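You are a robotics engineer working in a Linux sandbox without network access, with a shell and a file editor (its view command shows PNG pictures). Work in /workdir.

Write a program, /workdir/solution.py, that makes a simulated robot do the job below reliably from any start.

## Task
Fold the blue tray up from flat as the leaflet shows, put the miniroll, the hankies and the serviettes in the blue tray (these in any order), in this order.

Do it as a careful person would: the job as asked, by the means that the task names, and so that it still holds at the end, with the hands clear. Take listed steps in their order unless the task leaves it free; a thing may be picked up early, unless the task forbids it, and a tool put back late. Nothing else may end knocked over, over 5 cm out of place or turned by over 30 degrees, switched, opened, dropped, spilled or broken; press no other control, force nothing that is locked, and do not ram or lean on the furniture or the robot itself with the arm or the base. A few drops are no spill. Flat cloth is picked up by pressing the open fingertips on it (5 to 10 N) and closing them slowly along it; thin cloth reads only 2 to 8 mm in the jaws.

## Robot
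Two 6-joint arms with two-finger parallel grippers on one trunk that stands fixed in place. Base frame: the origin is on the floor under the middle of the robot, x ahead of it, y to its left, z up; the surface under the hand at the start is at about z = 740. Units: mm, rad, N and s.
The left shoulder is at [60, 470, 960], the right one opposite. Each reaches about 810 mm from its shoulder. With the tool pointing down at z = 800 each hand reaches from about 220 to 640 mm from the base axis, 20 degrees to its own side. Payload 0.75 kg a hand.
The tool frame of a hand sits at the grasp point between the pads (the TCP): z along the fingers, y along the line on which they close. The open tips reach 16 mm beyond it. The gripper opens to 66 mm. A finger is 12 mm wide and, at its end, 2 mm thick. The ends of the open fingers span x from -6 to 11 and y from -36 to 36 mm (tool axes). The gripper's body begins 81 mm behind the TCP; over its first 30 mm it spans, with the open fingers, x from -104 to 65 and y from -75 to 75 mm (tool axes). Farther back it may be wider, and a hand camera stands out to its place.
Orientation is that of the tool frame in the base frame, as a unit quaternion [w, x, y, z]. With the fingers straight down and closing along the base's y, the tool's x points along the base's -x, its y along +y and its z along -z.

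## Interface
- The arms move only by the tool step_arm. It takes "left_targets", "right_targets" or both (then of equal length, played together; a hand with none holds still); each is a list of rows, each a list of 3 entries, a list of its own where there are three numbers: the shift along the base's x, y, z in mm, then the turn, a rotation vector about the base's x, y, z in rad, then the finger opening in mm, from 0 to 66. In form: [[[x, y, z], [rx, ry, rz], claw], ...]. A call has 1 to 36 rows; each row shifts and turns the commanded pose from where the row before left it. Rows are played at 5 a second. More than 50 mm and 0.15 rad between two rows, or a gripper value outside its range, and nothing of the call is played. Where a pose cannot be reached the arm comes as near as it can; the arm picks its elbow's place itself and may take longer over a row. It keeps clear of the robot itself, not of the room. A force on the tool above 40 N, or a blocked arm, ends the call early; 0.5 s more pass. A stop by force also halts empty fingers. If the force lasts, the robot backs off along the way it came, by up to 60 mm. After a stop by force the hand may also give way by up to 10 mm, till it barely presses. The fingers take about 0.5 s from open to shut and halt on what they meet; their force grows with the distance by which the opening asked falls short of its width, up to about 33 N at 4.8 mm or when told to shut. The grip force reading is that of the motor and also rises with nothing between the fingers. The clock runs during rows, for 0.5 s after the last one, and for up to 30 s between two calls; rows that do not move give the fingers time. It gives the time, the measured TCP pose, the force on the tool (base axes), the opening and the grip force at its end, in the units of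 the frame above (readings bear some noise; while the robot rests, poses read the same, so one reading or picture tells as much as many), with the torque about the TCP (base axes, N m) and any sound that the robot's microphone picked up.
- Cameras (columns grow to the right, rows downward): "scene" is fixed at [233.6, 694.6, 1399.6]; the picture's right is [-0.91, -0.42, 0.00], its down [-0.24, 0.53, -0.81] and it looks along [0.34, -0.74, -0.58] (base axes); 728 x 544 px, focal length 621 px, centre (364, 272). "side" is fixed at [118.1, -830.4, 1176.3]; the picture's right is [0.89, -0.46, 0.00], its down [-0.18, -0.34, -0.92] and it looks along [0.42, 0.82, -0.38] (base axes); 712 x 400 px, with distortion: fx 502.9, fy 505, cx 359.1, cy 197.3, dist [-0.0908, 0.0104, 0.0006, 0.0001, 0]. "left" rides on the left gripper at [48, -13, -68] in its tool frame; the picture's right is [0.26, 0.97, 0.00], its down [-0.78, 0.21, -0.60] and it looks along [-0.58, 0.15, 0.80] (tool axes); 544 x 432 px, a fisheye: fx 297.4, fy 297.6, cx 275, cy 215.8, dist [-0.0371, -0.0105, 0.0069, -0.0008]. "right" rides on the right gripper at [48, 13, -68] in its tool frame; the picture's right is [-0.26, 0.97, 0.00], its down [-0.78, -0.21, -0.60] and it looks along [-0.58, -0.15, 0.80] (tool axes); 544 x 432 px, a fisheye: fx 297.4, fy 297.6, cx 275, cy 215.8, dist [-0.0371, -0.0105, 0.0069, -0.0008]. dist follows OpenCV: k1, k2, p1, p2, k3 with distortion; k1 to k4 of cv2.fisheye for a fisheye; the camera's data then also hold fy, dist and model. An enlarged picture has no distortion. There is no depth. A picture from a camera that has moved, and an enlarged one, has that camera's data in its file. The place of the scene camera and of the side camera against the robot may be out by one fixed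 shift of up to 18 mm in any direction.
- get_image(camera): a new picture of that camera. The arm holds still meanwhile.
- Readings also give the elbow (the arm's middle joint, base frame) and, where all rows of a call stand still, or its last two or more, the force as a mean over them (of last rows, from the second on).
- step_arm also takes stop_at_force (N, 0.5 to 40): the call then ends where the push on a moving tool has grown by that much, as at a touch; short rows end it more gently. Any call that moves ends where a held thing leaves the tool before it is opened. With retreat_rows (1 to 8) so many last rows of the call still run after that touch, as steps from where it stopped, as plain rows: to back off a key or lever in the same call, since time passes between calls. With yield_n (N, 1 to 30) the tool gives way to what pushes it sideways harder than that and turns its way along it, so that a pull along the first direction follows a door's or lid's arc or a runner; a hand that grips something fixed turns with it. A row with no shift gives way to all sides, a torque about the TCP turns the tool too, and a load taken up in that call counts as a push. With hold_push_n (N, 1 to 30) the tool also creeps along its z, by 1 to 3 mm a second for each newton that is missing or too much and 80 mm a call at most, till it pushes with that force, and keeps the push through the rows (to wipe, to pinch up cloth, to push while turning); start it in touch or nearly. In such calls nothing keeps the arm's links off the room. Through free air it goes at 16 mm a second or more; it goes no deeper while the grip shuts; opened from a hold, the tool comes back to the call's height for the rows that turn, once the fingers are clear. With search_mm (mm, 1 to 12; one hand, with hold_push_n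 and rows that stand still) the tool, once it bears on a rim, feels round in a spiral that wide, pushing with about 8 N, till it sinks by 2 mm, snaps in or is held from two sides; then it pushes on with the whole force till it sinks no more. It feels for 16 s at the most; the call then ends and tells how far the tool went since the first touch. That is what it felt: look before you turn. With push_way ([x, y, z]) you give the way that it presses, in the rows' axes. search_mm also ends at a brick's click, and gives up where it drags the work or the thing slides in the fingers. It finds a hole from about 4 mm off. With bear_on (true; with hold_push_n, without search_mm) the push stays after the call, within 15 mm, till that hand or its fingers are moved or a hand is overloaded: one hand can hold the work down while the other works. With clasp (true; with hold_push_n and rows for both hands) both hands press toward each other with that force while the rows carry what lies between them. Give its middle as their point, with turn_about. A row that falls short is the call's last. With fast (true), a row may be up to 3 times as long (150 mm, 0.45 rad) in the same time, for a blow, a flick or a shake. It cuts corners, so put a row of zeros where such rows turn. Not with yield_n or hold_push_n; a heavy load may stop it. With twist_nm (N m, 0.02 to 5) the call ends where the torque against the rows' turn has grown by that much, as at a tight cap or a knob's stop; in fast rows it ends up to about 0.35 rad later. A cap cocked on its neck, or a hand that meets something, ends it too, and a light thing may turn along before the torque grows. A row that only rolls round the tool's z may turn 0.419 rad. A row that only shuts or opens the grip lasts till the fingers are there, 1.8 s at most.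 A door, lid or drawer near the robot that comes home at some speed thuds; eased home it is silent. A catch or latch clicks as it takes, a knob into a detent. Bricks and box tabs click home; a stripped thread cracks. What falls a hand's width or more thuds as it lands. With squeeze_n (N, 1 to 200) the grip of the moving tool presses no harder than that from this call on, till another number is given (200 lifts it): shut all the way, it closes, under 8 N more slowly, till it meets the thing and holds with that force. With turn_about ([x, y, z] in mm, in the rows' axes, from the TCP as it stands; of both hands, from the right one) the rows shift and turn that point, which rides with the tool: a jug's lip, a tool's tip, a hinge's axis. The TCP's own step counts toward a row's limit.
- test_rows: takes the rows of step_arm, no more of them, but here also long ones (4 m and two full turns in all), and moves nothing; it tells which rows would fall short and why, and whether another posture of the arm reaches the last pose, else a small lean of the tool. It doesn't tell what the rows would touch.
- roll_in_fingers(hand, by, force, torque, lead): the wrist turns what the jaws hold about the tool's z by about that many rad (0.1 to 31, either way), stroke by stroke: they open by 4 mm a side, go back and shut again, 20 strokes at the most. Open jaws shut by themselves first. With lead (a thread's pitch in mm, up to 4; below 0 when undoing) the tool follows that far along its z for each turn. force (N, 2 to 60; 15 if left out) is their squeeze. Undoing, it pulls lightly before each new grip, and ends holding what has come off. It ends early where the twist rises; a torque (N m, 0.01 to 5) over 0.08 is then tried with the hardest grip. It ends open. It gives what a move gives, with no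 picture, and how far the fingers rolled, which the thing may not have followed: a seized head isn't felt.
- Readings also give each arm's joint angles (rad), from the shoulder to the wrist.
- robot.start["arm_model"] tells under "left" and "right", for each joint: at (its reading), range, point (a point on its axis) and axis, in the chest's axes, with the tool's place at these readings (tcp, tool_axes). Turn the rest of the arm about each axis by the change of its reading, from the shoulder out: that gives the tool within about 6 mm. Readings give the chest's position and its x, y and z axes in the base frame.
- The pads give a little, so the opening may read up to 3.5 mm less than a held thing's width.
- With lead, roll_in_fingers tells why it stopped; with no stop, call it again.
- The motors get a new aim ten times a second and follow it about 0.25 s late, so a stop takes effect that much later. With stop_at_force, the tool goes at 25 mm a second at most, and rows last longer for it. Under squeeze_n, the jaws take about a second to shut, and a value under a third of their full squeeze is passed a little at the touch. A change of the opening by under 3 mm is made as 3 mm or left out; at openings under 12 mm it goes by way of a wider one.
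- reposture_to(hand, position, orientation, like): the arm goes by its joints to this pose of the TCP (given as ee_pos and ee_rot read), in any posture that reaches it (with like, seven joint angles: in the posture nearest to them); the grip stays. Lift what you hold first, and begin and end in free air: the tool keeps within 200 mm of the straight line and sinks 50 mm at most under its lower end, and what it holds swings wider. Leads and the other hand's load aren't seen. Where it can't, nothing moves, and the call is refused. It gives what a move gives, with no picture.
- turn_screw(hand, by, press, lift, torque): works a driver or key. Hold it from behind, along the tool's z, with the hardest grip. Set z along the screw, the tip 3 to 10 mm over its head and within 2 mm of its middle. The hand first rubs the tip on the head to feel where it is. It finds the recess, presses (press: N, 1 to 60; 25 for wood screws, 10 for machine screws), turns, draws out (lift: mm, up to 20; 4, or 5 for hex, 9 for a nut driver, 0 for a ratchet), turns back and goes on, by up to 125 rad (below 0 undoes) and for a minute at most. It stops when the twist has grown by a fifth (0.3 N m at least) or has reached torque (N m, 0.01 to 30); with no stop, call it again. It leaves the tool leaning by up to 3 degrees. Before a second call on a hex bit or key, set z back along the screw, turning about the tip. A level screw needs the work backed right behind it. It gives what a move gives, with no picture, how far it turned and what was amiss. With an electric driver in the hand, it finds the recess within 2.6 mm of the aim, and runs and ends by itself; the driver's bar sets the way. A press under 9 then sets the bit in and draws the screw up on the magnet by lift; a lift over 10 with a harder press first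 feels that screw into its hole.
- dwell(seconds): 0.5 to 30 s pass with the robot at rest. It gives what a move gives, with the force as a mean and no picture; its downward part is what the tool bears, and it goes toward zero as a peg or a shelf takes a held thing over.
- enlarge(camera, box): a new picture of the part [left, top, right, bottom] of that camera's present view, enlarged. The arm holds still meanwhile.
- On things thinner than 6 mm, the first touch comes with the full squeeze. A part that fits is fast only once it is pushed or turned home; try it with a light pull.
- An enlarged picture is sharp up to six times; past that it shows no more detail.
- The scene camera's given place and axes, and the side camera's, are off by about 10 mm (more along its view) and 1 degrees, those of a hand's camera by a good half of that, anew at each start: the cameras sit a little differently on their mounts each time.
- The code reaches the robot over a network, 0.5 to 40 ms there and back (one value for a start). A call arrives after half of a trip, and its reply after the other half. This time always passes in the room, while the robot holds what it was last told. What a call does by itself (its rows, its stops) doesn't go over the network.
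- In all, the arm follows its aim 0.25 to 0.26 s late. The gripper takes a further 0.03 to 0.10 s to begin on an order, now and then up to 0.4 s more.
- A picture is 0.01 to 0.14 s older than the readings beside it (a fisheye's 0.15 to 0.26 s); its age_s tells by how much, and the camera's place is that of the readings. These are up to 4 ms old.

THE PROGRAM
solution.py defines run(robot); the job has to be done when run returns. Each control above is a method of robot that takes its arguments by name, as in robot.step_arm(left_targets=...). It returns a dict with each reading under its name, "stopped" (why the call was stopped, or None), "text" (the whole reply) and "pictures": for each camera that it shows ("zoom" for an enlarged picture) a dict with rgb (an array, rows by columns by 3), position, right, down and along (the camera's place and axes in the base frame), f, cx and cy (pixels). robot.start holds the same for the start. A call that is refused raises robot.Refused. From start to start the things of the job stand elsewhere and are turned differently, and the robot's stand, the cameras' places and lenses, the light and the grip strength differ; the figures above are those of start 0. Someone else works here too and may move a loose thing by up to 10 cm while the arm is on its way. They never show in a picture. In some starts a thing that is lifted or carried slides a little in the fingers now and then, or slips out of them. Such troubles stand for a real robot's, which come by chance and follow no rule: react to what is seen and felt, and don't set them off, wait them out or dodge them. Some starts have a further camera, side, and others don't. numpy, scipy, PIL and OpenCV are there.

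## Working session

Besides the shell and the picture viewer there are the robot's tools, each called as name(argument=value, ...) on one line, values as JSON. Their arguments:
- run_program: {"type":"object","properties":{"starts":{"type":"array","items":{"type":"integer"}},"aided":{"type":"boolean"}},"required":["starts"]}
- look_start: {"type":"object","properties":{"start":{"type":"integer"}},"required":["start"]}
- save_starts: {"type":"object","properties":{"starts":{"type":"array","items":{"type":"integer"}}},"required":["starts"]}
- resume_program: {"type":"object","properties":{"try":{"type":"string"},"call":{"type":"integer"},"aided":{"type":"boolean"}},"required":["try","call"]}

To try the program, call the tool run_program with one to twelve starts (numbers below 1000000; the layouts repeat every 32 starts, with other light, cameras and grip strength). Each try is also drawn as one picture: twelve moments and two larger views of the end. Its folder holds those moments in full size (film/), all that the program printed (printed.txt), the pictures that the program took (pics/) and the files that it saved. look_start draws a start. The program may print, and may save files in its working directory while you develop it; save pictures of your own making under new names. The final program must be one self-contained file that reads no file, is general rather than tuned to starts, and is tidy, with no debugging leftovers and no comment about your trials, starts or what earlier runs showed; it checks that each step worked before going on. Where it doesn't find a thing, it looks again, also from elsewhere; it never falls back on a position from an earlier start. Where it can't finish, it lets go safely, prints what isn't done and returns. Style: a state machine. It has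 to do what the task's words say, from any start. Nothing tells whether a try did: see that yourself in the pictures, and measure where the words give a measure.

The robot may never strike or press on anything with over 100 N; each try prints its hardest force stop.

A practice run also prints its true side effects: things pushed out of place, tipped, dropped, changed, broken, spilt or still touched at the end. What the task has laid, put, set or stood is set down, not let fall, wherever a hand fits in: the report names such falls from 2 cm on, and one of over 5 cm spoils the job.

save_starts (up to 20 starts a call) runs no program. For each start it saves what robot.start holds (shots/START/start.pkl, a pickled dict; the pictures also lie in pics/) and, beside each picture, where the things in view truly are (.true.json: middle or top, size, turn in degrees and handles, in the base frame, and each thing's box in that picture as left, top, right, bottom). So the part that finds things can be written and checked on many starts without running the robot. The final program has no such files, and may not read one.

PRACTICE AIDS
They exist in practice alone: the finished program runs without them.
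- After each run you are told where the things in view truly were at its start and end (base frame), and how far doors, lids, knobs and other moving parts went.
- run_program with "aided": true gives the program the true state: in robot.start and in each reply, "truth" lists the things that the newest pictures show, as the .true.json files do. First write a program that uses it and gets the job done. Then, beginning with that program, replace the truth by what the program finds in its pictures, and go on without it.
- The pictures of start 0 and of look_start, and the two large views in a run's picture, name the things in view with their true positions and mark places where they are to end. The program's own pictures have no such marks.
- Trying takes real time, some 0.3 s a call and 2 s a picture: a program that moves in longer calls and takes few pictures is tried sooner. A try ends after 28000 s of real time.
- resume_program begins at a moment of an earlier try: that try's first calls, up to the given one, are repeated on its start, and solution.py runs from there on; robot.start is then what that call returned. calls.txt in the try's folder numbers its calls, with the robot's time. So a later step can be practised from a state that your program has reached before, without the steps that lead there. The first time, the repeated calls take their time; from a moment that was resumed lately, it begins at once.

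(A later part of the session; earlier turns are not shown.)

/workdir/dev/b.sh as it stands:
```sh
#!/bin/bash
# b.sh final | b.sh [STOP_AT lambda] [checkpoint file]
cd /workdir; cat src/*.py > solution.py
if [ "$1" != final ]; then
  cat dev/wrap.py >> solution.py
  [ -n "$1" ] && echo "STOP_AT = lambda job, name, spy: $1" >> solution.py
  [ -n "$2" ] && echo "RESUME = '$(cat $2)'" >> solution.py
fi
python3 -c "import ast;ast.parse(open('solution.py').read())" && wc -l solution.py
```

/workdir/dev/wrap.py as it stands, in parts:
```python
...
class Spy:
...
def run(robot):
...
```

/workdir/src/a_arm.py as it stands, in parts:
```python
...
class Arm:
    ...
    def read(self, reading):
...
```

```bash
cd /workdir; cat src/f_job.py
```

```text
# ---------------------------------------------------------------- the job

# Per hand, about the blank: distance to its side, height, azimuth, lean and tilt.
CALIBRATION_VIEWS = ((170, 200, 90, 0, 0), (190, 140, 110, 15, 20), (170, 150, 180, -15, -25),
                     (190, 150, 180, 15, 10), (170, 170, -135, 25, 0), (165, 150, -90, 30, 15),
                     (160, 135, -90, 10, -15))
# Per hand, over its side of the table: x, distance to its side, height, lean and tilt.
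SURVEY_VIEWS = ((280, 330, 280, 0, 0), (420, 430, 260, 0, -15), (380, 230, 240, 10, 0), (260, 470, 250, 25, 10))
FLOOR_END, RIM_HEIGHT = 100.0, 66.0


class GiveUp(Exception):
    """The job cannot be finished."""


class Job:
    """The state machine: each state is a method that returns the next one."""

    def __init__(self, robot):
        self.robot = robot
        self.tray = Tray()
        self.hands = Hands(robot, self.tray)
        self.arms = self.hands.arms
        self.cameras = {"scene": Camera(), **{hand: Camera(arm) for hand, arm in self.arms.items()}}
        self.pictures = [Picture(robot.start["pictures"][name], camera) for name, camera in self.cameras.items()]
        self.things = [Thing("hankies", "green", (105, 50, 26)), Thing("serviettes", "orange", (100, 52, 36)),
                       Thing("miniroll", "purple", (52, 52, 98), is_round=True)]
        self.table = self.step = self.goal = self.thing = None
        self.outcomes, self.felt = [{}], True
        self.done, self.packed = set(), []
        self.tries = collections.Counter()

    def run(self):
        state = self.survey
        while state:
            try:
                state = self.enter(state)
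            except (GiveUp, self.robot.Refused) as reason:
                return self.abandon(reason)

    def enter(self, state):
        try:
            return state()
        except Jolt:
            self.count("recovering from a jolt or a slip", 14)
            return self.recover

    def count(self, what, limit):
        """Numbers the attempts at something, from 0, and gives up past the limit."""
        self.tries[what] += 1
        if self.tries[what] > limit:
            raise GiveUp(f"too many attempts at {what}")
        return self.tries[what] - 1

    # ------------------------------------------------------------ looking

    def photograph(self, names=("scene", *SIDE)):
        return [Picture(self.robot.get_image(camera=name)["pictures"][name], self.cameras[name]) for name in names]

    def view_table(self, number):
        x, y, z, lean, tilt = SURVEY_VIEWS[number % len(SURVEY_VIEWS)]
        self.hands.travel({hand: (np.array([x, side * y, TABLE + z]), posture(-X, lean, side * tilt), 66)
                           for hand, side in SIDE.items()})
        return self.photograph()

    def watch_pose(self, hand):
        """Beside the tray, out of the other hand's way, with the tray in view."""
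        return self.hands.based((-60, SIDE[hand] * 215, 170), posture(-X, 0, -SIDE[hand] * 25), 66)

    def locate(self, pictures, outcomes, loose):
        """Fits each outcome (new angles of some creases) and keeps the best, the first one favoured."""
        before, found = self.tray.state.copy(), []
        changed = np.array([any(hinge in outcome for outcome in outcomes) for hinge in HINGES])
        for outcome in outcomes:
            self.tray.state[:] = before
            for hinge, angle in outcome.items():
                self.tray[hinge] = angle
            if loose > 10:
                climb(self.tray.state, np.r_[loose, loose, loose / 200, np.zeros(len(HINGES))],
                      lambda: self.tray.overlap(pictures), 3, loyalty=150)
            doubt = np.r_[8, 8, 0.05, rad(np.where(changed, 8, 0.7))]
            Fit(self.tray, self.tray.state.copy(), doubt, pictures).run((14, 8, 4, 3))
            found.append((self.tray.overlap(pictures) + 500 * (not found), self.tray.state.copy()))
        self.tray.state[:] = max(found, key=lambda entry: entry[0])[1]
        good, bad = self.tray.agreement(pictures)
        return good > 25 and bad < 0.25 * good

    def look(self, outcomes=({},), loose=0):
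        """Updates the tray and the things from new pictures; looks from elsewhere if they don't fit."""
        before = self.tray.state.copy()
        self.pictures = self.photograph()
        for number in range(len(SURVEY_VIEWS)):
            if self.locate(self.pictures, outcomes, loose):
                break
            self.tray.state[:] = before
            find_tray(self.tray, self.pictures)
            if self.locate(self.pictures, outcomes, 30):
                break
            self.tray.state[:] = before
            self.pictures = self.view_table(number)
        else:
            raise GiveUp("the tray is not to be made out")
        for thing in self.things:
            if thing not in self.packed and (not thing.known or thing.gone_from(self.pictures)):
                thing.known = thing.find(self.pictures, self.table)

    def survey(self):
        """Finds the blank and, from its known outline, the errors of the arms and cameras."""
        number = self.count("finding the blank", 4)
        pictures = self.pictures + self.view_table(number)
        self.pictures = []
        find_tray(self.tray, pictures)
        fit = lambda reaches: Fit(self.tray, self.tray.state.copy(), np.r_[40, 40, 0.2, np.full(len(HINGES), 1e-4)],
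                                  pictures, calibrating=True).run(reaches)
        fit((40, 30, 20, 12, 6))
        if self.tray.agreement(pictures)[0] < 60:
            return self.survey
        for y, z, azimuth, lean, tilt in CALIBRATION_VIEWS:
            paths = {}
            for hand, side in SIDE.items():
                R = posture(level(rad(side * azimuth)), lean, side * tilt)
                tip = self.tray.at(0, 0, z) + [-25, side * y, 0] + R[:, 2] * [100, 100, 0]
                paths[hand] = [(self.arms[hand].reachable(tip, R, 555), R)]
            self.hands.go(paths, rest=2)
            pictures += self.photograph(SIDE)
        fit((20, 12, 6, 3, 3))
        good, bad = self.tray.agreement(pictures)
        if bad > 0.06 * good:
            return self.survey
        self.table = Table(pictures, self.tray)
        for thing in self.things:
            thing.known = thing.find(pictures[:6], self.table)
        return self.decide

    def search(self):
        """Looks round the table for things that are not where they were."""
        missing = [thing for thing in self.things if not thing.known]
        pictures = self.view_table(self.count("finding the " + missing[0].name, 10))
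        for thing in missing:
            thing.known = thing.find(pictures, self.table)
        return self.decide

    # ------------------------------------------------------------ deciding

    def loose_things(self):
        return [thing for thing in self.things if thing not in self.packed]

    def phases(self):
        """What is left to do, in the leaflet's order, after breaking the creases of the flat flaps."""
        tray, both = self.tray, (-1, 1)
        overfold = lambda sx: min(147 + 3 * self.tries["top", sx], 159)
        packing = Step("pack")
        for thing in self.loose_things():
            packing.poses += pack_step(thing, SIDE[self.hand_for(thing)],
                                       (60,) if thing.is_round else (-50, 22)).poses
        phases = [[[crease_step(("wall", sx), sy) for sy in both] for sx in both]
                  + [[crease_step(("inner", sy), sy)] for sy in both],
                  [[wall_step(sx, sy, max(tray["wall", sx], 8), overfold(sx)) for sy in both] for sx in both],
                  [[ear_step(sx, sy, max(tray["wall", sx], 80), min(tray["ear", sx, sy], 80))]
                   for sy in both for sx in both],
                  [[end_step(sy, tray["outer", sy], tray["top", sy], tray["inner", sy])] for sy in both],
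                  [[packing]] if packing.poses else []]
        phases = [[job for job in phase if (job[0].kind, job[0].part) not in self.done] for phase in phases]
        return [phase for phase in phases if phase]

    def decide(self):
        """Takes the next step that has room where the tray lies; else makes room."""
        if not all(thing.known for thing in self.things):
            return self.search
        phases = self.phases()
        if not phases:
            return self.finish
        last, dragged = self.step and self.step.hand, self.step and self.step.kind == "drag"
        room = Room(self.tray, self.table, self.loose_things() if len(phases) > 1 else [])
        steps = [step for job in phases[0] for step in job]
        self.step = max(steps, key=lambda step: min(room.here(step).min(), 0) + 0.01 * (step.hand == last))
        if room.here(self.step).min() < (-6 if dragged else 0) and not self.packed:
            self.goal, gain, in_the_way = room.choose(phases)
            if in_the_way:
                self.thing = in_the_way[0]
                return self.fetch
            if gain > room.here(self.step).min() + 3:
                self.step = room.drag()
        if self.step.kind == "pack":
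            self.goal = None
            self.thing = min(self.loose_things(), key=lambda thing: (
                thing.is_round, not self.in_tray(thing), norm(thing.at() - SHOULDER[self.hand_for(thing)])))
            return self.fetch
        return self.approach

    # ------------------------------------------------------------ folding

    def approach(self):
        """Brings the hands over their places, looks once more and holds the card down."""
        step, hands = self.step, self.hands
        self.outcomes = [{}]
        holds = {hand: pose for hand, pose in step.holds.items()
                 if step.kind == "drag" or not np.array_equal(hands.pressing.get(hand), pose[0])}
        goals = {hand: hands.based(*pose) for hand, pose in holds.items()}
        if step.hand:
            goals[step.hand] = hands.based(*step.poses[0][1:])
        hands.travel(goals)
        if holds:
            scene = lambda: np.r_[self.tray.at(0, 240, 0), self.tray.at(0, -240, 0),
                                  *(thing.at() for thing in self.things)]
            before = scene()
            self.look()
            if abs(scene() - before).max() > 15 or not all(thing.known for thing in self.things):
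                self.count("reaching things that move", 12)
                return self.decide
            hands.press(holds, 6 if step.kind == "drag" else 10)
        if step.hand:
            hands.descend(step)
        return {"drag": self.drag, "crease": self.crease, "wall": self.raise_wall,
                "ear": self.fold_ear, "end": self.close_end}[step.kind]

    def drag(self):
        self.count("sliding the tray", 16)
        self.hands.drag(self.step.holds, self.goal)
        self.hands.rise(SIDE)
        self.look(loose=25)
        return self.decide

    def crease(self):
        hinge = self.step.part
        number = self.count(f"creasing {hinge}", 8)
        self.outcomes = [{hinge: 10}]
        squeeze, force = (15, 11) if hinge[0] == "wall" else (12, 9)
        self.hands.crease(self.step, squeeze + number % 3, force + number % 3)
        return self.check

    def raise_wall(self):
        hinge = self.step.part
        self.count(f"raising {hinge}", 7)
        ears = [("ear", hinge[1], sy) for sy in (-1, 1)]
        self.outcomes = [{hinge: wall, **{ear: min(splay, self.tray[ear]) for ear in ears}}
                         for wall, splay in ((90, -25), (75, -5), (50, 0), (28, 0), (8, 0))]
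        self.hands.raise_wall(self.step)
        return self.check

    def fold_ear(self):
        hinge = _, sx, _ = self.step.part
        self.count(f"folding {hinge}", 5)
        self.outcomes = [{hinge: angle, ("wall", sx): 88} for angle in (40, self.tray[hinge], 90)]
        if self.hands.fold_ear(self.step):
            self.outcomes.reverse()
        return self.check

    def close_end(self):
        sy = self.step.part[1]
        self.count(f"closing end {sy}", 6)
        self.outcomes = [dict(zip((("outer", sy), ("top", sy), ("inner", sy)), angles))
                         for angles in ((55, 55, 55), (49, 50, 17), (43, 0, 17), (0, 0, 10), (90, 84, 96))]
        if self.hands.close_end(self.step):
            self.outcomes.reverse()
        return self.check

    def check(self):
        """Looks at what the step has done; a step that fell short stays on the list."""
        step, tray = self.step, self.tray
        self.hands.rise([step.hand])
        self.look(self.outcomes)
        angle, sy = tray[step.part], step.part[-1]
        worked = {"crease": angle > 10, "wall": angle > 84, "ear": angle > 68,
                  "end": angle > 80 and tray["outer", sy] > 80}[step.kind]
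        if worked:
            self.done.add((step.kind, step.part))
        elif step.kind == "wall" and angle > 60:
            self.tries["top", step.part[1]] += 1
        elif step.kind == "wall" and angle < 20 or step.kind == "end" and tray["outer", sy] < 10 and angle < 7:
            self.done.discard(("crease", step.part))
        return self.decide

    # ------------------------------------------------------------ packing

    def hand_for(self, thing):
        if self.in_tray(thing):
            return "left" if thing.is_round else "right"
        return min(SIDE, key=lambda hand: norm(thing.at() - SHOULDER[hand]))

    def in_tray(self, thing):
        return bool((abs(self.tray.local(thing.at())[:2]) < (WALL_HINGE, FLOOR_END)).all())

    def grasp(self, thing, hand):
        """Fingertips, level way of the hand's back and its lean for a thing; whether that is in reach."""
        back = unit((SHOULDER[hand] - thing.at()) * [1, 1, 0])
        free_to_turn = thing.is_round and thing.upright
        if not free_to_turn:
            back = level(thing.state[2]) * np.copysign(1, level(thing.state[2]) @ back)
        for lean in (12, 22, 32, 42) if free_to_turn else (12, 22):
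            tip = thing.at(0, grip_height(thing) + CARD * self.in_tray(thing)) - back * 9 * np.tan(rad(lean))
            if self.arms[hand].stretch(tip, posture(back, -lean)) < REACH:
                return tip, back, lean, True
        return tip, back, lean, False

    def fetch(self):
        """Looks at the thing from close by and picks it up, or first pulls it into reach."""
        thing, hands = self.thing, self.hands
        self.count("picking up the " + thing.name, 12)
        self.outcomes = [{}]
        hand = self.hand_for(thing)
        tip, back, lean, _ = self.grasp(thing, hand)
        R, before = posture(back, -lean), thing.at()
        hands.travel({hand: (tip - R[:, 2] * 125, R, 66), OTHER[hand]: self.watch_pose(OTHER[hand])})
        thing.known = thing.find(self.photograph([hand, "scene"]), self.table)
        if not thing.known or norm(thing.at() - before) > 25:
            return self.decide
        tip, back, lean, in_reach = self.grasp(thing, hand)
        if not in_reach:
            return self.pull
        if norm(back - unit(R[:, 0] * [1, 1, 0])) > 0.4:
            return self.decide
        hands.go({hand: [(None, None, min(thing.size[1] + (10 if self.in_tray(thing) else 16), 66))]})
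        if not hands.take(hand, tip, posture(back, -lean), thing.size[1]):
            return self.recover
        self.grip = hand, back, lean
        return self.set_aside if self.goal is not None else self.set_in_tray

    def pull(self):
        thing = self.thing
        hand = self.hand_for(thing)
        way = (SHOULDER[hand] - thing.at()) * [1, 1, 0]
        for lean in (25, 35, 45):
            tip, R = thing.at(0, thing.size[2] + 6 * np.sin(rad(lean))), posture(unit(way), -lean)
            if self.arms[hand].stretch(tip, R) < REACH:
                break
        if thing.upright or self.arms[hand].stretch(tip, R) > REACH + 20:
            raise GiveUp(f"the {thing.name} lie out of reach")
        shift = unit(way) * (norm(way) - REACH + 25)
        self.hands.travel({hand: (tip, R, 0)})
        self.hands.pull(hand, tip, R, shift)
        thing.state[:2] += shift[:2]
        return self.fetch

    def set_aside(self):
        """Puts the held thing where the folding will not reach it."""
        thing, (hand, *_) = self.thing, self.grip
        arm = self.arms[hand]
        spot = self.table.free_spot(thing, [other for other in self.things if other is not thing],
                                    [self.tray, self.tray.moved(self.goal)], SHOULDER[hand])
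        start, goal = arm.tip, arm.tip + spot - thing.at()
        self.hands.carry(hand, [(start + Z * 46,), (goal + Z * 46,), (goal + Z * 10,)], 20)
        self.hands.carry(hand, [(goal - Z * 2,)], 3)
        self.hands.let_go(hand, 14)
        thing.state[:2] = spot[:2]
        self.hands.rise([hand])
        self.look()
        return self.decide

    def slot(self, thing):
        """Where along the tray to lower a thing, and where to slide it before letting go."""
        filled = max([self.tray.local(other.hull())[:, 1].max() for other in self.packed], default=-FLOOR_END)
        half = thing.size[1] / 2
        if thing.is_round:
            return (min((filled + FLOOR_END) / 2, FLOOR_END - half - (6 if thing.upright else 17)),) * 2
        if not self.packed:
            return (half + 24 - FLOOR_END,) * 2
        snug = sum(other.size[1] for other in self.packed) + 15 + half - FLOOR_END
        return min(filled + 21 + half, FLOOR_END - 22 - half), snug

    def set_in_tray(self):
        """Carries the held thing low to the tray, looks, lifts it over the wall and sets it down."""
        thing, hands, tray = self.thing, self.hands, self.tray
        hand, back, lean = self.grip
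        arm, height = self.arms[hand], grip_height(thing)

        def pose(y, above):
            way = unit((SHOULDER[hand] - tray.at(0, y, 0)) * [1, 1, 0])
            way = way if thing.is_round and thing.upright else -tray.axes[:, 0]
            return tray.at(0, y, CARD + height + above) - way * 9 * np.tan(rad(lean)), posture(way, -lean)

        high = RIM_HEIGHT + 14
        start = np.r_[arm.tip[:2], TABLE + height + (high if self.in_tray(thing) else 45)]
        line = np.linspace(start, np.r_[pose(0, 0)[0][:2], start[2]], 60)
        outside = np.linalg.norm(np.maximum(abs(tray.local(line)[:, :2]) - (WALL_HINGE, END_HINGE), 0), axis=1) > 85
        hands.carry(hand, [(arm.reachable(start, arm.R, REACH + 10),)], 12)
        if outside.any():
            hands.carry(hand, [(line[outside][-1], pose(0, 0)[1])], 25, rest=1)
            self.look()
        lower_at, leave_at = self.slot(thing)
        hands.carry(hand, [(np.r_[arm.tip[:2], pose(0, high)[0][2]],), pose(lower_at, high)], 22, free=True)
        hands.carry(hand, [pose(lower_at, 10), pose(lower_at, 4)], 12)
        if arm.lag()[2] > 14:
            self.count("lowering the " + thing.name, 4)
            hands.carry(hand, [pose(lower_at, high)], 15, rest=1)
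            thing.state[:2] = arm.tip[:2]
            self.look()
            return self.set_in_tray
        hands.carry(hand, [pose(leave_at, 3), pose(leave_at, -2)], 4)
        hands.let_go(hand)
        thing.state[:] = *tray.at(0, leave_at, 0)[:2], tray.state[2]
        return self.check_packed

    def check_packed(self):
        """A thing counts as packed when it is seen in the tray, leaving room for the others."""
        thing, hand = self.thing, self.grip[0]
        self.hands.rise([hand])
        self.hands.travel({hand: self.hands.based((-25, SIDE[hand] * 25, 160), posture(-X, 0), 66)})
        self.look()
        for other in [*self.packed, thing]:
            other.known = other.find(self.pictures, self.table)
        self.packed = [other for other in self.packed if not other.known or self.in_tray(other)]
        filled = self.tray.local(thing.hull())[:, 1].max()
        needed = sum(other.size[1] + 6 for other in self.loose_things() if other is not thing)
        if thing.known and self.in_tray(thing) and (thing.is_round or filled + needed < FLOOR_END):
            self.packed.append(thing)
        return self.decide

    # ------------------------------------------------------------ ending

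    def open_hands(self):
        """Sets down what is still held, opens both hands a little and lifts them."""
        for hand, arm in self.arms.items():
            if self.hands.body.carrying and hand == self.grip[0] and arm.width > 20:
                floor = RIM_HEIGHT if self.in_tray(self.thing) else 0
                self.hands.body.carrying = False
                self.hands.go({hand: [(np.r_[arm.tip[:2], TABLE + grip_height(self.thing)],)]}, 6)
        self.hands.body.carrying = False
        self.hands.go({hand: [(None, None, min(max(arm.width + 10, 14), 66), NO_PUSH), (None,)]
                       for hand, arm in self.arms.items()}, squeeze_n=200)
        self.hands.rise(SIDE)

    def recover(self):
        """After a jolt, a slip or a missed grip: lets go, rises and takes stock."""
        self.open_hands()
        if self.table is None:
            return self.survey
        if self.thing and self.thing not in self.packed:
            self.thing.known = False
        self.look(self.outcomes, loose=25)
        return self.decide

    def finish(self):
        """With the hands clear, makes sure that all three things are in the tray."""
        self.hands.travel({hand: self.watch_pose(hand) for hand in SIDE})
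        self.look()
        self.packed = [thing for thing in self.packed
                       if not thing.find(self.pictures, self.table) or self.in_tray(thing)]
        if self.loose_things():
            return self.decide
        print("The tray is folded; the miniroll, the hankies and the serviettes are in it.")

    def abandon(self, reason):
        try:
            self.open_hands()
        except (Jolt, self.robot.Refused):
            pass
        folded = all(("end", ("inner", sy)) in self.done for sy in (-1, 1))
        left = ["folding the tray"] * (not folded) + ["packing the " + thing.name for thing in self.loose_things()]
        print(f"Stopped: {reason}. Not done: {', '.join(left)}.")


def run(robot):
    Job(robot).run()
```

```bash
cd /workdir; sed -i 's/        self.table = self.step = self.goal = self.thing = None/        self.table = self.step = self.goal = self.thing = self.grip = None/; s/        self.outcomes, self.felt = \[{}\], True/        self.outcomes = [{}]/' src/f_job.py; dev/b.sh "name=='decide' and len(job.done)>=1 or spy.t>400"; cat dev/l.sh dev/p.sh
```

```text
1754 solution.py
#!/bin/bash
# l.sh [run-prefix] : path of log
cd /workdir; if [ -n "$1" ]; then ls -d runs/$1* | tail -1; else ls -dt runs/* | head -1; fi
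#!/bin/bash
# p.sh [tail N] : printed output of the last run, shortened
f=$(ls -d /workdir/runs/* | tail -1); [ -n "$2" ] && f=$(ls -d /workdir/runs/$2* | tail -1)
tail -${1:-40} $f/printed.txt | sed -E 's/lfe[=~][-0-9.]+ lbe[=~][-0-9.]+ //; s/ +/ /g; s/, 74[12].0\]/]/' | cut -c1-230
```

run_program(starts=[128], aided=true)

```text
start 128: the program ran to its end; ended at 21 s after 25 calls; force stops 0; side effects: none; picture: runs/048_start128/film.png
truly, at the start (base frame, mm): blue tray middle [428.0, -38.0, 741.0], turned -93.0 degrees; miniroll middle [532.0, 359.0, 789.0], turned -37.0 degrees; blue tray inside top [432.0, -38.0, 743.0], turned -93.0 degrees; hankies middle [681.0, -272.0, 753.0], turned 89.0 degrees; serviettes middle [589.0, -413.0, 758.0], turned 93.0 degrees; blue tray left front ear middle [338.0, 101.0, 741.0], turned to 0.0 degrees (shut 90.0, open 0.0); blue tray right front ear middle [326.0, -168.0, 741.0], turned to 0.0 degrees (shut 90.0, open 0.0); blue tray right wall top middle [421.0, -212.0, 741.0], turned to 0.0 degrees (shut 90.0, open 0.0); blue tray left outer wall middle [434.0, 102.0, 741.0], turned to 0.0 degrees (shut 90.0, open 0.0); blue tray right inner wall middle [419.0, -247.0, 741.0], turned to 0.0 degrees (shut 90.0, open 0.0); blue tray right outer wall middle [422.0, -178.0, 741.0], turned to 0.0 degrees (shut 90.0, open 0.0); blue tray left wall top middle [436.0, 137.0, 741.0], turned to 0.0 degrees (shut 90.0, open 0.0); blue tray left inner wall middle [438.0, 171.0, 741.0], turned to 0.0 degrees (shut 90.0, open 0.0); blue tray front wall middle [330.0, -33.0, 741.0], turned to 0.0 degrees (shut 90.0, open 0.0); blue tray right back ear middle [519.0, -177.0, 741.0], turned to 0.0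 degrees (shut 90.0, open 0.0); blue tray left back ear middle [531.0, 93.0, 741.0], turned to 0.0 degrees (shut 90.0, open 0.0)
truly, at the end (base frame, mm): blue tray middle [428.0, -38.0, 741.0], turned -93.0 degrees; miniroll middle [532.0, 359.0, 789.0], turned -37.0 degrees; blue tray inside top [432.0, -38.0, 743.0], turned -93.0 degrees; hankies middle [681.0, -272.0, 753.0], turned 89.0 degrees; serviettes middle [589.0, -413.0, 758.0], turned 93.0 degrees; blue tray right outer wall middle [422.0, -178.0, 741.0], turned to 0.0 degrees (shut 90.0, open 0.0); blue tray left outer wall middle [434.0, 102.0, 741.0], turned to 0.0 degrees (shut 90.0, open 0.0); blue tray right wall top middle [421.0, -212.0, 741.0], turned to 0.0 degrees (shut 90.0, open 0.0); blue tray left wall top middle [436.0, 137.0, 741.0], turned to 0.0 degrees (shut 90.0, open 0.0); blue tray right inner wall middle [419.0, -247.0, 741.0], turned to 0.0 degrees (shut 90.0, open 0.0); blue tray left inner wall middle [438.0, 171.0, 741.0], turned to 0.0 degrees (shut 90.0, open 0.0); blue tray left front ear middle [338.0, 101.0, 741.0], turned to 0.0 degrees (shut 90.0, open 0.0); blue tray right back ear middle [519.0, -177.0, 741.0], turned to 0.0 degrees (shut 90.0, open 0.0); blue tray right front ear middle [326.0, -168.0, 741.0], turned to 0.0 degrees (shut 90.0, open 0.0); blue tray left back ear middle [531.0, 93.0, 741.0], turned to 0.0 degrees (shut 90.0, open 0.0); blue tray front wall middle [330.0, -33.0, 741.0], turned to 0.0 degrees (shut 90.0, open 0.0)
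truly, parts that move: blue tray left front ear turns from 90 (shut) to 0 (open) degrees: 0 at the start, 0 to 0 on the way, 0 at the end; blue tray right front ear turns from 90 (shut) to 0 (open) degrees: 0 at the start, 0 to 0 on the way, 0 at the end; blue tray right wall top turns from 90 (shut) to 0 (open) degrees: 0 at the start, 0 to 0 on the way, 0 at the end; blue tray left outer wall turns from 90 (shut) to 0 (open) degrees: 0 at the start, 0 to 0 on the way, 0 at the end; blue tray right inner wall turns from 90 (shut) to 0 (open) degrees: 0 at the start, 0 to 0 on the way, 0 at the end; blue tray right outer wall turns from 90 (shut) to 0 (open) degrees: 0 at the start, 0 to 0 on the way, 0 at the end; blue tray left wall top turns from 90 (shut) to 0 (open) degrees: 0 at the start, 0 to 0 on the way, 0 at the end; blue tray left inner wall turns from 90 (shut) to 0 (open) degrees: 0 at the start, 0 to 0 on the way, 0 at the end
Traceback (most recent call last):
  File "solution.py", line 1751, in run
    try: job.run()
         ~~~~~~~^^
  File "solution.py", line 1255, in run
    state = self.enter(state)
  File "solution.py", line 1741, in enter
    open('ck_%03d.txt' % spy.n, 'w').write(base64.b64encode(pickle.dumps((spy.n, spy.T, d))).decode()); body.robot = spy; job.hands.go = go
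                                                            ~~~~~~~~~~~~^^^^^^^^^^^^^^^^^^^
_pickle.PicklingError: Can't pickle <class '<run_path>.Tray'>: import of module '<run_path>' failed

t 21.3 calls 25 pics 17 {}
```

```bash
cd /workdir; python3 - <<'E'
s=open('dev/wrap.py').read()
s=s.replace("def run(robot):\n    spy = Spy(robot)\n","def run(robot):\n    import types; m = types.ModuleType('solmod'); m.__dict__.update(globals()); _sys.modules['solmod'] = m\n    for c in list(globals().values()):\n        if isinstance(c, type) and c.__module__ == __name__: c.__module__ = 'solmod'\n    spy = Spy(robot)\n")
open('dev/wrap.py','w').write(s)
E
cat runs/048*/log.txt | head -30 | cut -c1-260; ls runs/048*; head -30 runs/048*/calls.txt | cut -c1-200; dev/b.sh "name=='decide' and len(job.done)>=6 or spy.t>400"
```

```text
0 t0 w0 STATE survey   
     1 t2 travel l[ 281.3  327.8  278.4] lag[ 1.3 -2.2 -1.6] r0.2 F[ 6 -4  1] q0.3 w65.9 r[ 280.9 -330.9  277.9] lag[ 0.9 -0.9 -2.1] r0.4 F[ 6  4  1] q0.2 w65.9
     5 t6 survey l[-34.1 169.7 194.9] lag[-1.9  0.9 -5.1] r0.6 F[-8  7 -2] q0.2 w65.9 r[ -19.0 -170.0  196.9] lag[-1.3  0.9 -3.1] r0.3 F[-7 -5 -1] q0.2 w65.9
     8 t8 survey l[-14.1 227.6 134.2] lag[-1.7  2.3 -5.8] r0.9 F[ 0  3  1] q0.2 w65.9 r[   6.4 -224.5  135.8] lag[-0.4  1.0 -4.2] r0.3 F[ 0 -1  2] q0.3 w65.9
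    11 t12 survey l[ -5.0 130.0 150.5] lag[-0.4  0.9  0.5] r0.2 F[ 7 -6 -2] q0.3 w65.9 r[   6.1 -128.5  151.8] lag[-0.3  0.5  1.8] r0.4 F[ 8  4 -2] q0.2 w65.9
    14 t14 survey l[-60.7 206.2 145.2] lag[-1.1  1.8 -4.8] r0.7 F[-7  5 -1] q0.2 w65.9 r[ -43.2 -209.5  147.5] lag[-1.1 -0.8 -2.5] r0.6 F[-7 -5  0] q0.3 w65.9
    17 t16 survey l[-61.9 138.2 171.2] lag[-1.1  0.5  1.2] r0.4 F[10 -8 -1] q0.2 w65.9 r[ -50.0 -141.7  172.2] lag[-1.1  0.6  2.2] r0.4 F[ 6  4  0] q0.2 w65.9
    20 t19 survey l[-53.7 113.4 151.2] lag[-1.5  0.5  1.2] r0.8 F[10 -6 -2] q0.2 w65.9 r[ -42.9 -116.1  152.9] lag[-0.4  0.8  2.9] r0.5 F[ 5  3  0] q0.1 w65.9
    23 t21 survey l[ -6.8 143.0 136.1] lag[-1.3  0.5  1.1] r0.5 F[ 6 -6 -2] q0.2 w65.9 r[   5.4 -141.0  137.0] lag[-1.1  1.5  2.0] r0.3 F[ 7  6 -1] q0.2 w65.9
  SEE tray [427.1 -38.0  -2.6] err [-0.9 -0.0  0.4] | h[ 0 -2] | s[-2 -1] | m[ 1  1]
  cal left [-0.2  0.0 -0.0 -0.1  0.8 -1.6] [-4.0 -4.3  3.0]
  cal right [ 0.2  0.2 -0.5 -0.6  1.1 -1.4] [ 6.4  7.9 -6.5]
  edge 256.0
25 t21 w64 STATE decide   
Traceback (most recent call last):
  File "solution.py", line 1751, in run
    try: job.run()
         ~~~~~~~^^
  File "solution.py", line 1255, in run
    state = self.enter(state)
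  File "solution.py", line 1741, in enter
    open('ck_%03d.txt' % spy.n, 'w').write(base64.b64encode(pickle.dumps((spy.n, spy.T, d))).decode()); body.robot = spy; job.hands.go = go
                                                            ~~~~~~~~~~~~^^^^^^^^^^^^^^^^^^^
_pickle.PicklingError: Can't pickle <class '<run_path>.Tray'>: import of module '<run_path>' failed

calls.txt
ck_025.txt
film
film.png
log.txt
pics
printed.txt
solution.py
1 2.5 s step_arm
2 2.5 s get_image
3 2.6 s get_image
4 2.6 s get_image
5 6.2 s step_arm
6 6.2 s get_image
7 6.3 s get_image
8 8.2 s step_arm
9 8.2 s get_image
10 8.3 s get_image
11 11.5 s step_arm
12 11.5 s get_image
13 11.6 s get_image
14 14.1 s step_arm
15 14.2 s get_image
16 14.2 s get_image
17 16.4 s step_arm
18 16.4 s get_image
19 16.5 s get_image
20 18.9 s step_arm
21 18.9 s get_image
22 18.9 s get_image
23 21.3 s step_arm
24 21.4 s get_image
25 21.4 s get_image
1757 solution.py
```

run_program(starts=[128], aided=true)

```text
start 128: the program ran to its end; ended at 209 s after 228 calls; force stops 8, the hardest at 40 N; side effects: none; picture: runs/049_start128/film.png
truly, at the start (base frame, mm): blue tray middle [428.0, -38.0, 741.0], turned -93.0 degrees; miniroll middle [532.0, 359.0, 789.0], turned -37.0 degrees; blue tray inside top [432.0, -38.0, 743.0], turned -93.0 degrees; hankies middle [681.0, -272.0, 753.0], turned 89.0 degrees; serviettes middle [589.0, -413.0, 758.0], turned 93.0 degrees; blue tray left front ear middle [338.0, 101.0, 741.0], turned to 0.0 degrees (shut 90.0, open 0.0); blue tray right front ear middle [326.0, -168.0, 741.0], turned to 0.0 degrees (shut 90.0, open 0.0); blue tray right wall top middle [421.0, -212.0, 741.0], turned to 0.0 degrees (shut 90.0, open 0.0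); blue tray left outer wall middle [434.0, 102.0, 741.0], turned to 0.0 degrees (shut 90.0, open 0.0); blue tray right inner wall middle [419.0, -247.0, 741.0], turned to 0.0 degrees (shut 90.0, open 0.0); blue tray right outer wall middle [422.0, -178.0, 741.0], turned to 0.0 degrees (shut 90.0, open 0.0); blue tray left wall top middle [436.0, 137.0, 741.0], turned to 0.0 degrees (shut 90.0, open 0.0); blue tray left inner wall middle [438.0, 171.0, 741.0], turned to 0.0 degrees (shut 90.0, open 0.0); blue tray front wall middle [330.0, -33.0, 741.0], turned to 0.0 degrees (shut 90.0, open 0.0); blue tray right back ear middle [519.0, -177.0, 741.0], turned to 0.0 degrees (shut 90.0, open 0.0); blue tray left back ear middle [531.0, 93.0, 741.0], turned to 0.0 degrees (shut 90.0, open 0.0)
truly, at the end (base frame, mm): blue tray middle [441.0, -46.0, 741.0], turned -93.0 degrees; miniroll middle [532.0, 359.0, 789.0], turned -37.0 degrees; blue tray inside top [445.0, -46.0, 743.0], turned -93.0 degrees; hankies middle [681.0, -272.0, 753.0], turned 89.0 degrees; serviettes middle [589.0, -413.0, 758.0], turned 93.0 degrees; blue tray right front ear middle [337.0, -175.0, 747.0], turned to 0.1 degrees (shut 90.0, open 0.0); blue tray left outer wall middle [449.0, 94.0, 742.0], turned to 0.0 degrees (shut 90.0, open 0.0); blue tray front wall middle [343.0, -40.0, 747.0], turned to 10.7 degrees (shut 90.0, open 0.0); blue tray left wall top middle [451.0, 128.0, 742.0], turned to -0.0 degrees (shut 90.0, open 0.0); blue tray left back ear middle [545.0, 83.0, 742.0], turned to 0.0 degrees (shut 90.0, open 0.0); blue tray left front ear middle [353.0, 94.0, 747.0], turned to 0.1 degrees (shut 90.0, open 0.0); blue tray right outer wall middle [432.0, -186.0, 742.0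], turned to 0.1 degrees (shut 90.0, open 0.0); blue tray back wall middle [539.0, -52.0, 742.0], turned to 0.0 degrees (shut 90.0, open 0.0); blue tray left inner wall middle [453.0, 163.0, 742.0], turned to -0.0 degrees (shut 90.0, open 0.0); blue tray right wall top middle [430.0, -221.0, 742.0], turned to -0.0 degrees (shut 90.0, open 0.0); blue tray right inner wall middle [428.0, -255.0, 742.0], turned to -0.0 degrees (shut 90.0, open 0.0)
truly, parts that move: blue tray left front ear turns from 90 (shut) to 0 (open) degrees: 0 at the start, 0 to 0.1 on the way, 0.1 at the end; blue tray right front ear turns from 90 (shut) to 0 (open) degrees: 0 at the start, 0 to 0.1 on the way, 0.1 at the end; blue tray right wall top turns from 90 (shut) to 0 (open) degrees: 0 at the start, 0 to 0 on the way, -0 at the end; blue tray left outer wall turns from 90 (shut) to 0 (open) degrees: 0 at the start, 0 to 0.1 on the way, 0 at the end; blue tray right inner wall turns from 90 (shut) to 0 (open) degrees: 0 at the start, 0 to 0 on the way, -0 at the end; blue tray right outer wall turns from 90 (shut) to 0 (open) degrees: 0 at the start, 0 to 0.1 on the way, 0.1 at the end; blue tray left wall top turns from 90 (shut) to 0 (open) degrees: 0 at the start, 0 to 0 on the way, -0 at the end; blue tray left inner wall turns from 90 (shut) to 0 (open) degrees: 0 at the start, 0 to 0 on the way, -0 at the end
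Stopped: too many attempts at creasing ('wall', -1). Not done: folding the tray, packing the hankies, packing the serviettes, packing the miniroll.
t 209.2 calls 228 pics 68 {"creasing ('wall', -1)": 9, 'recovering from a jolt or a slip': 8}
```

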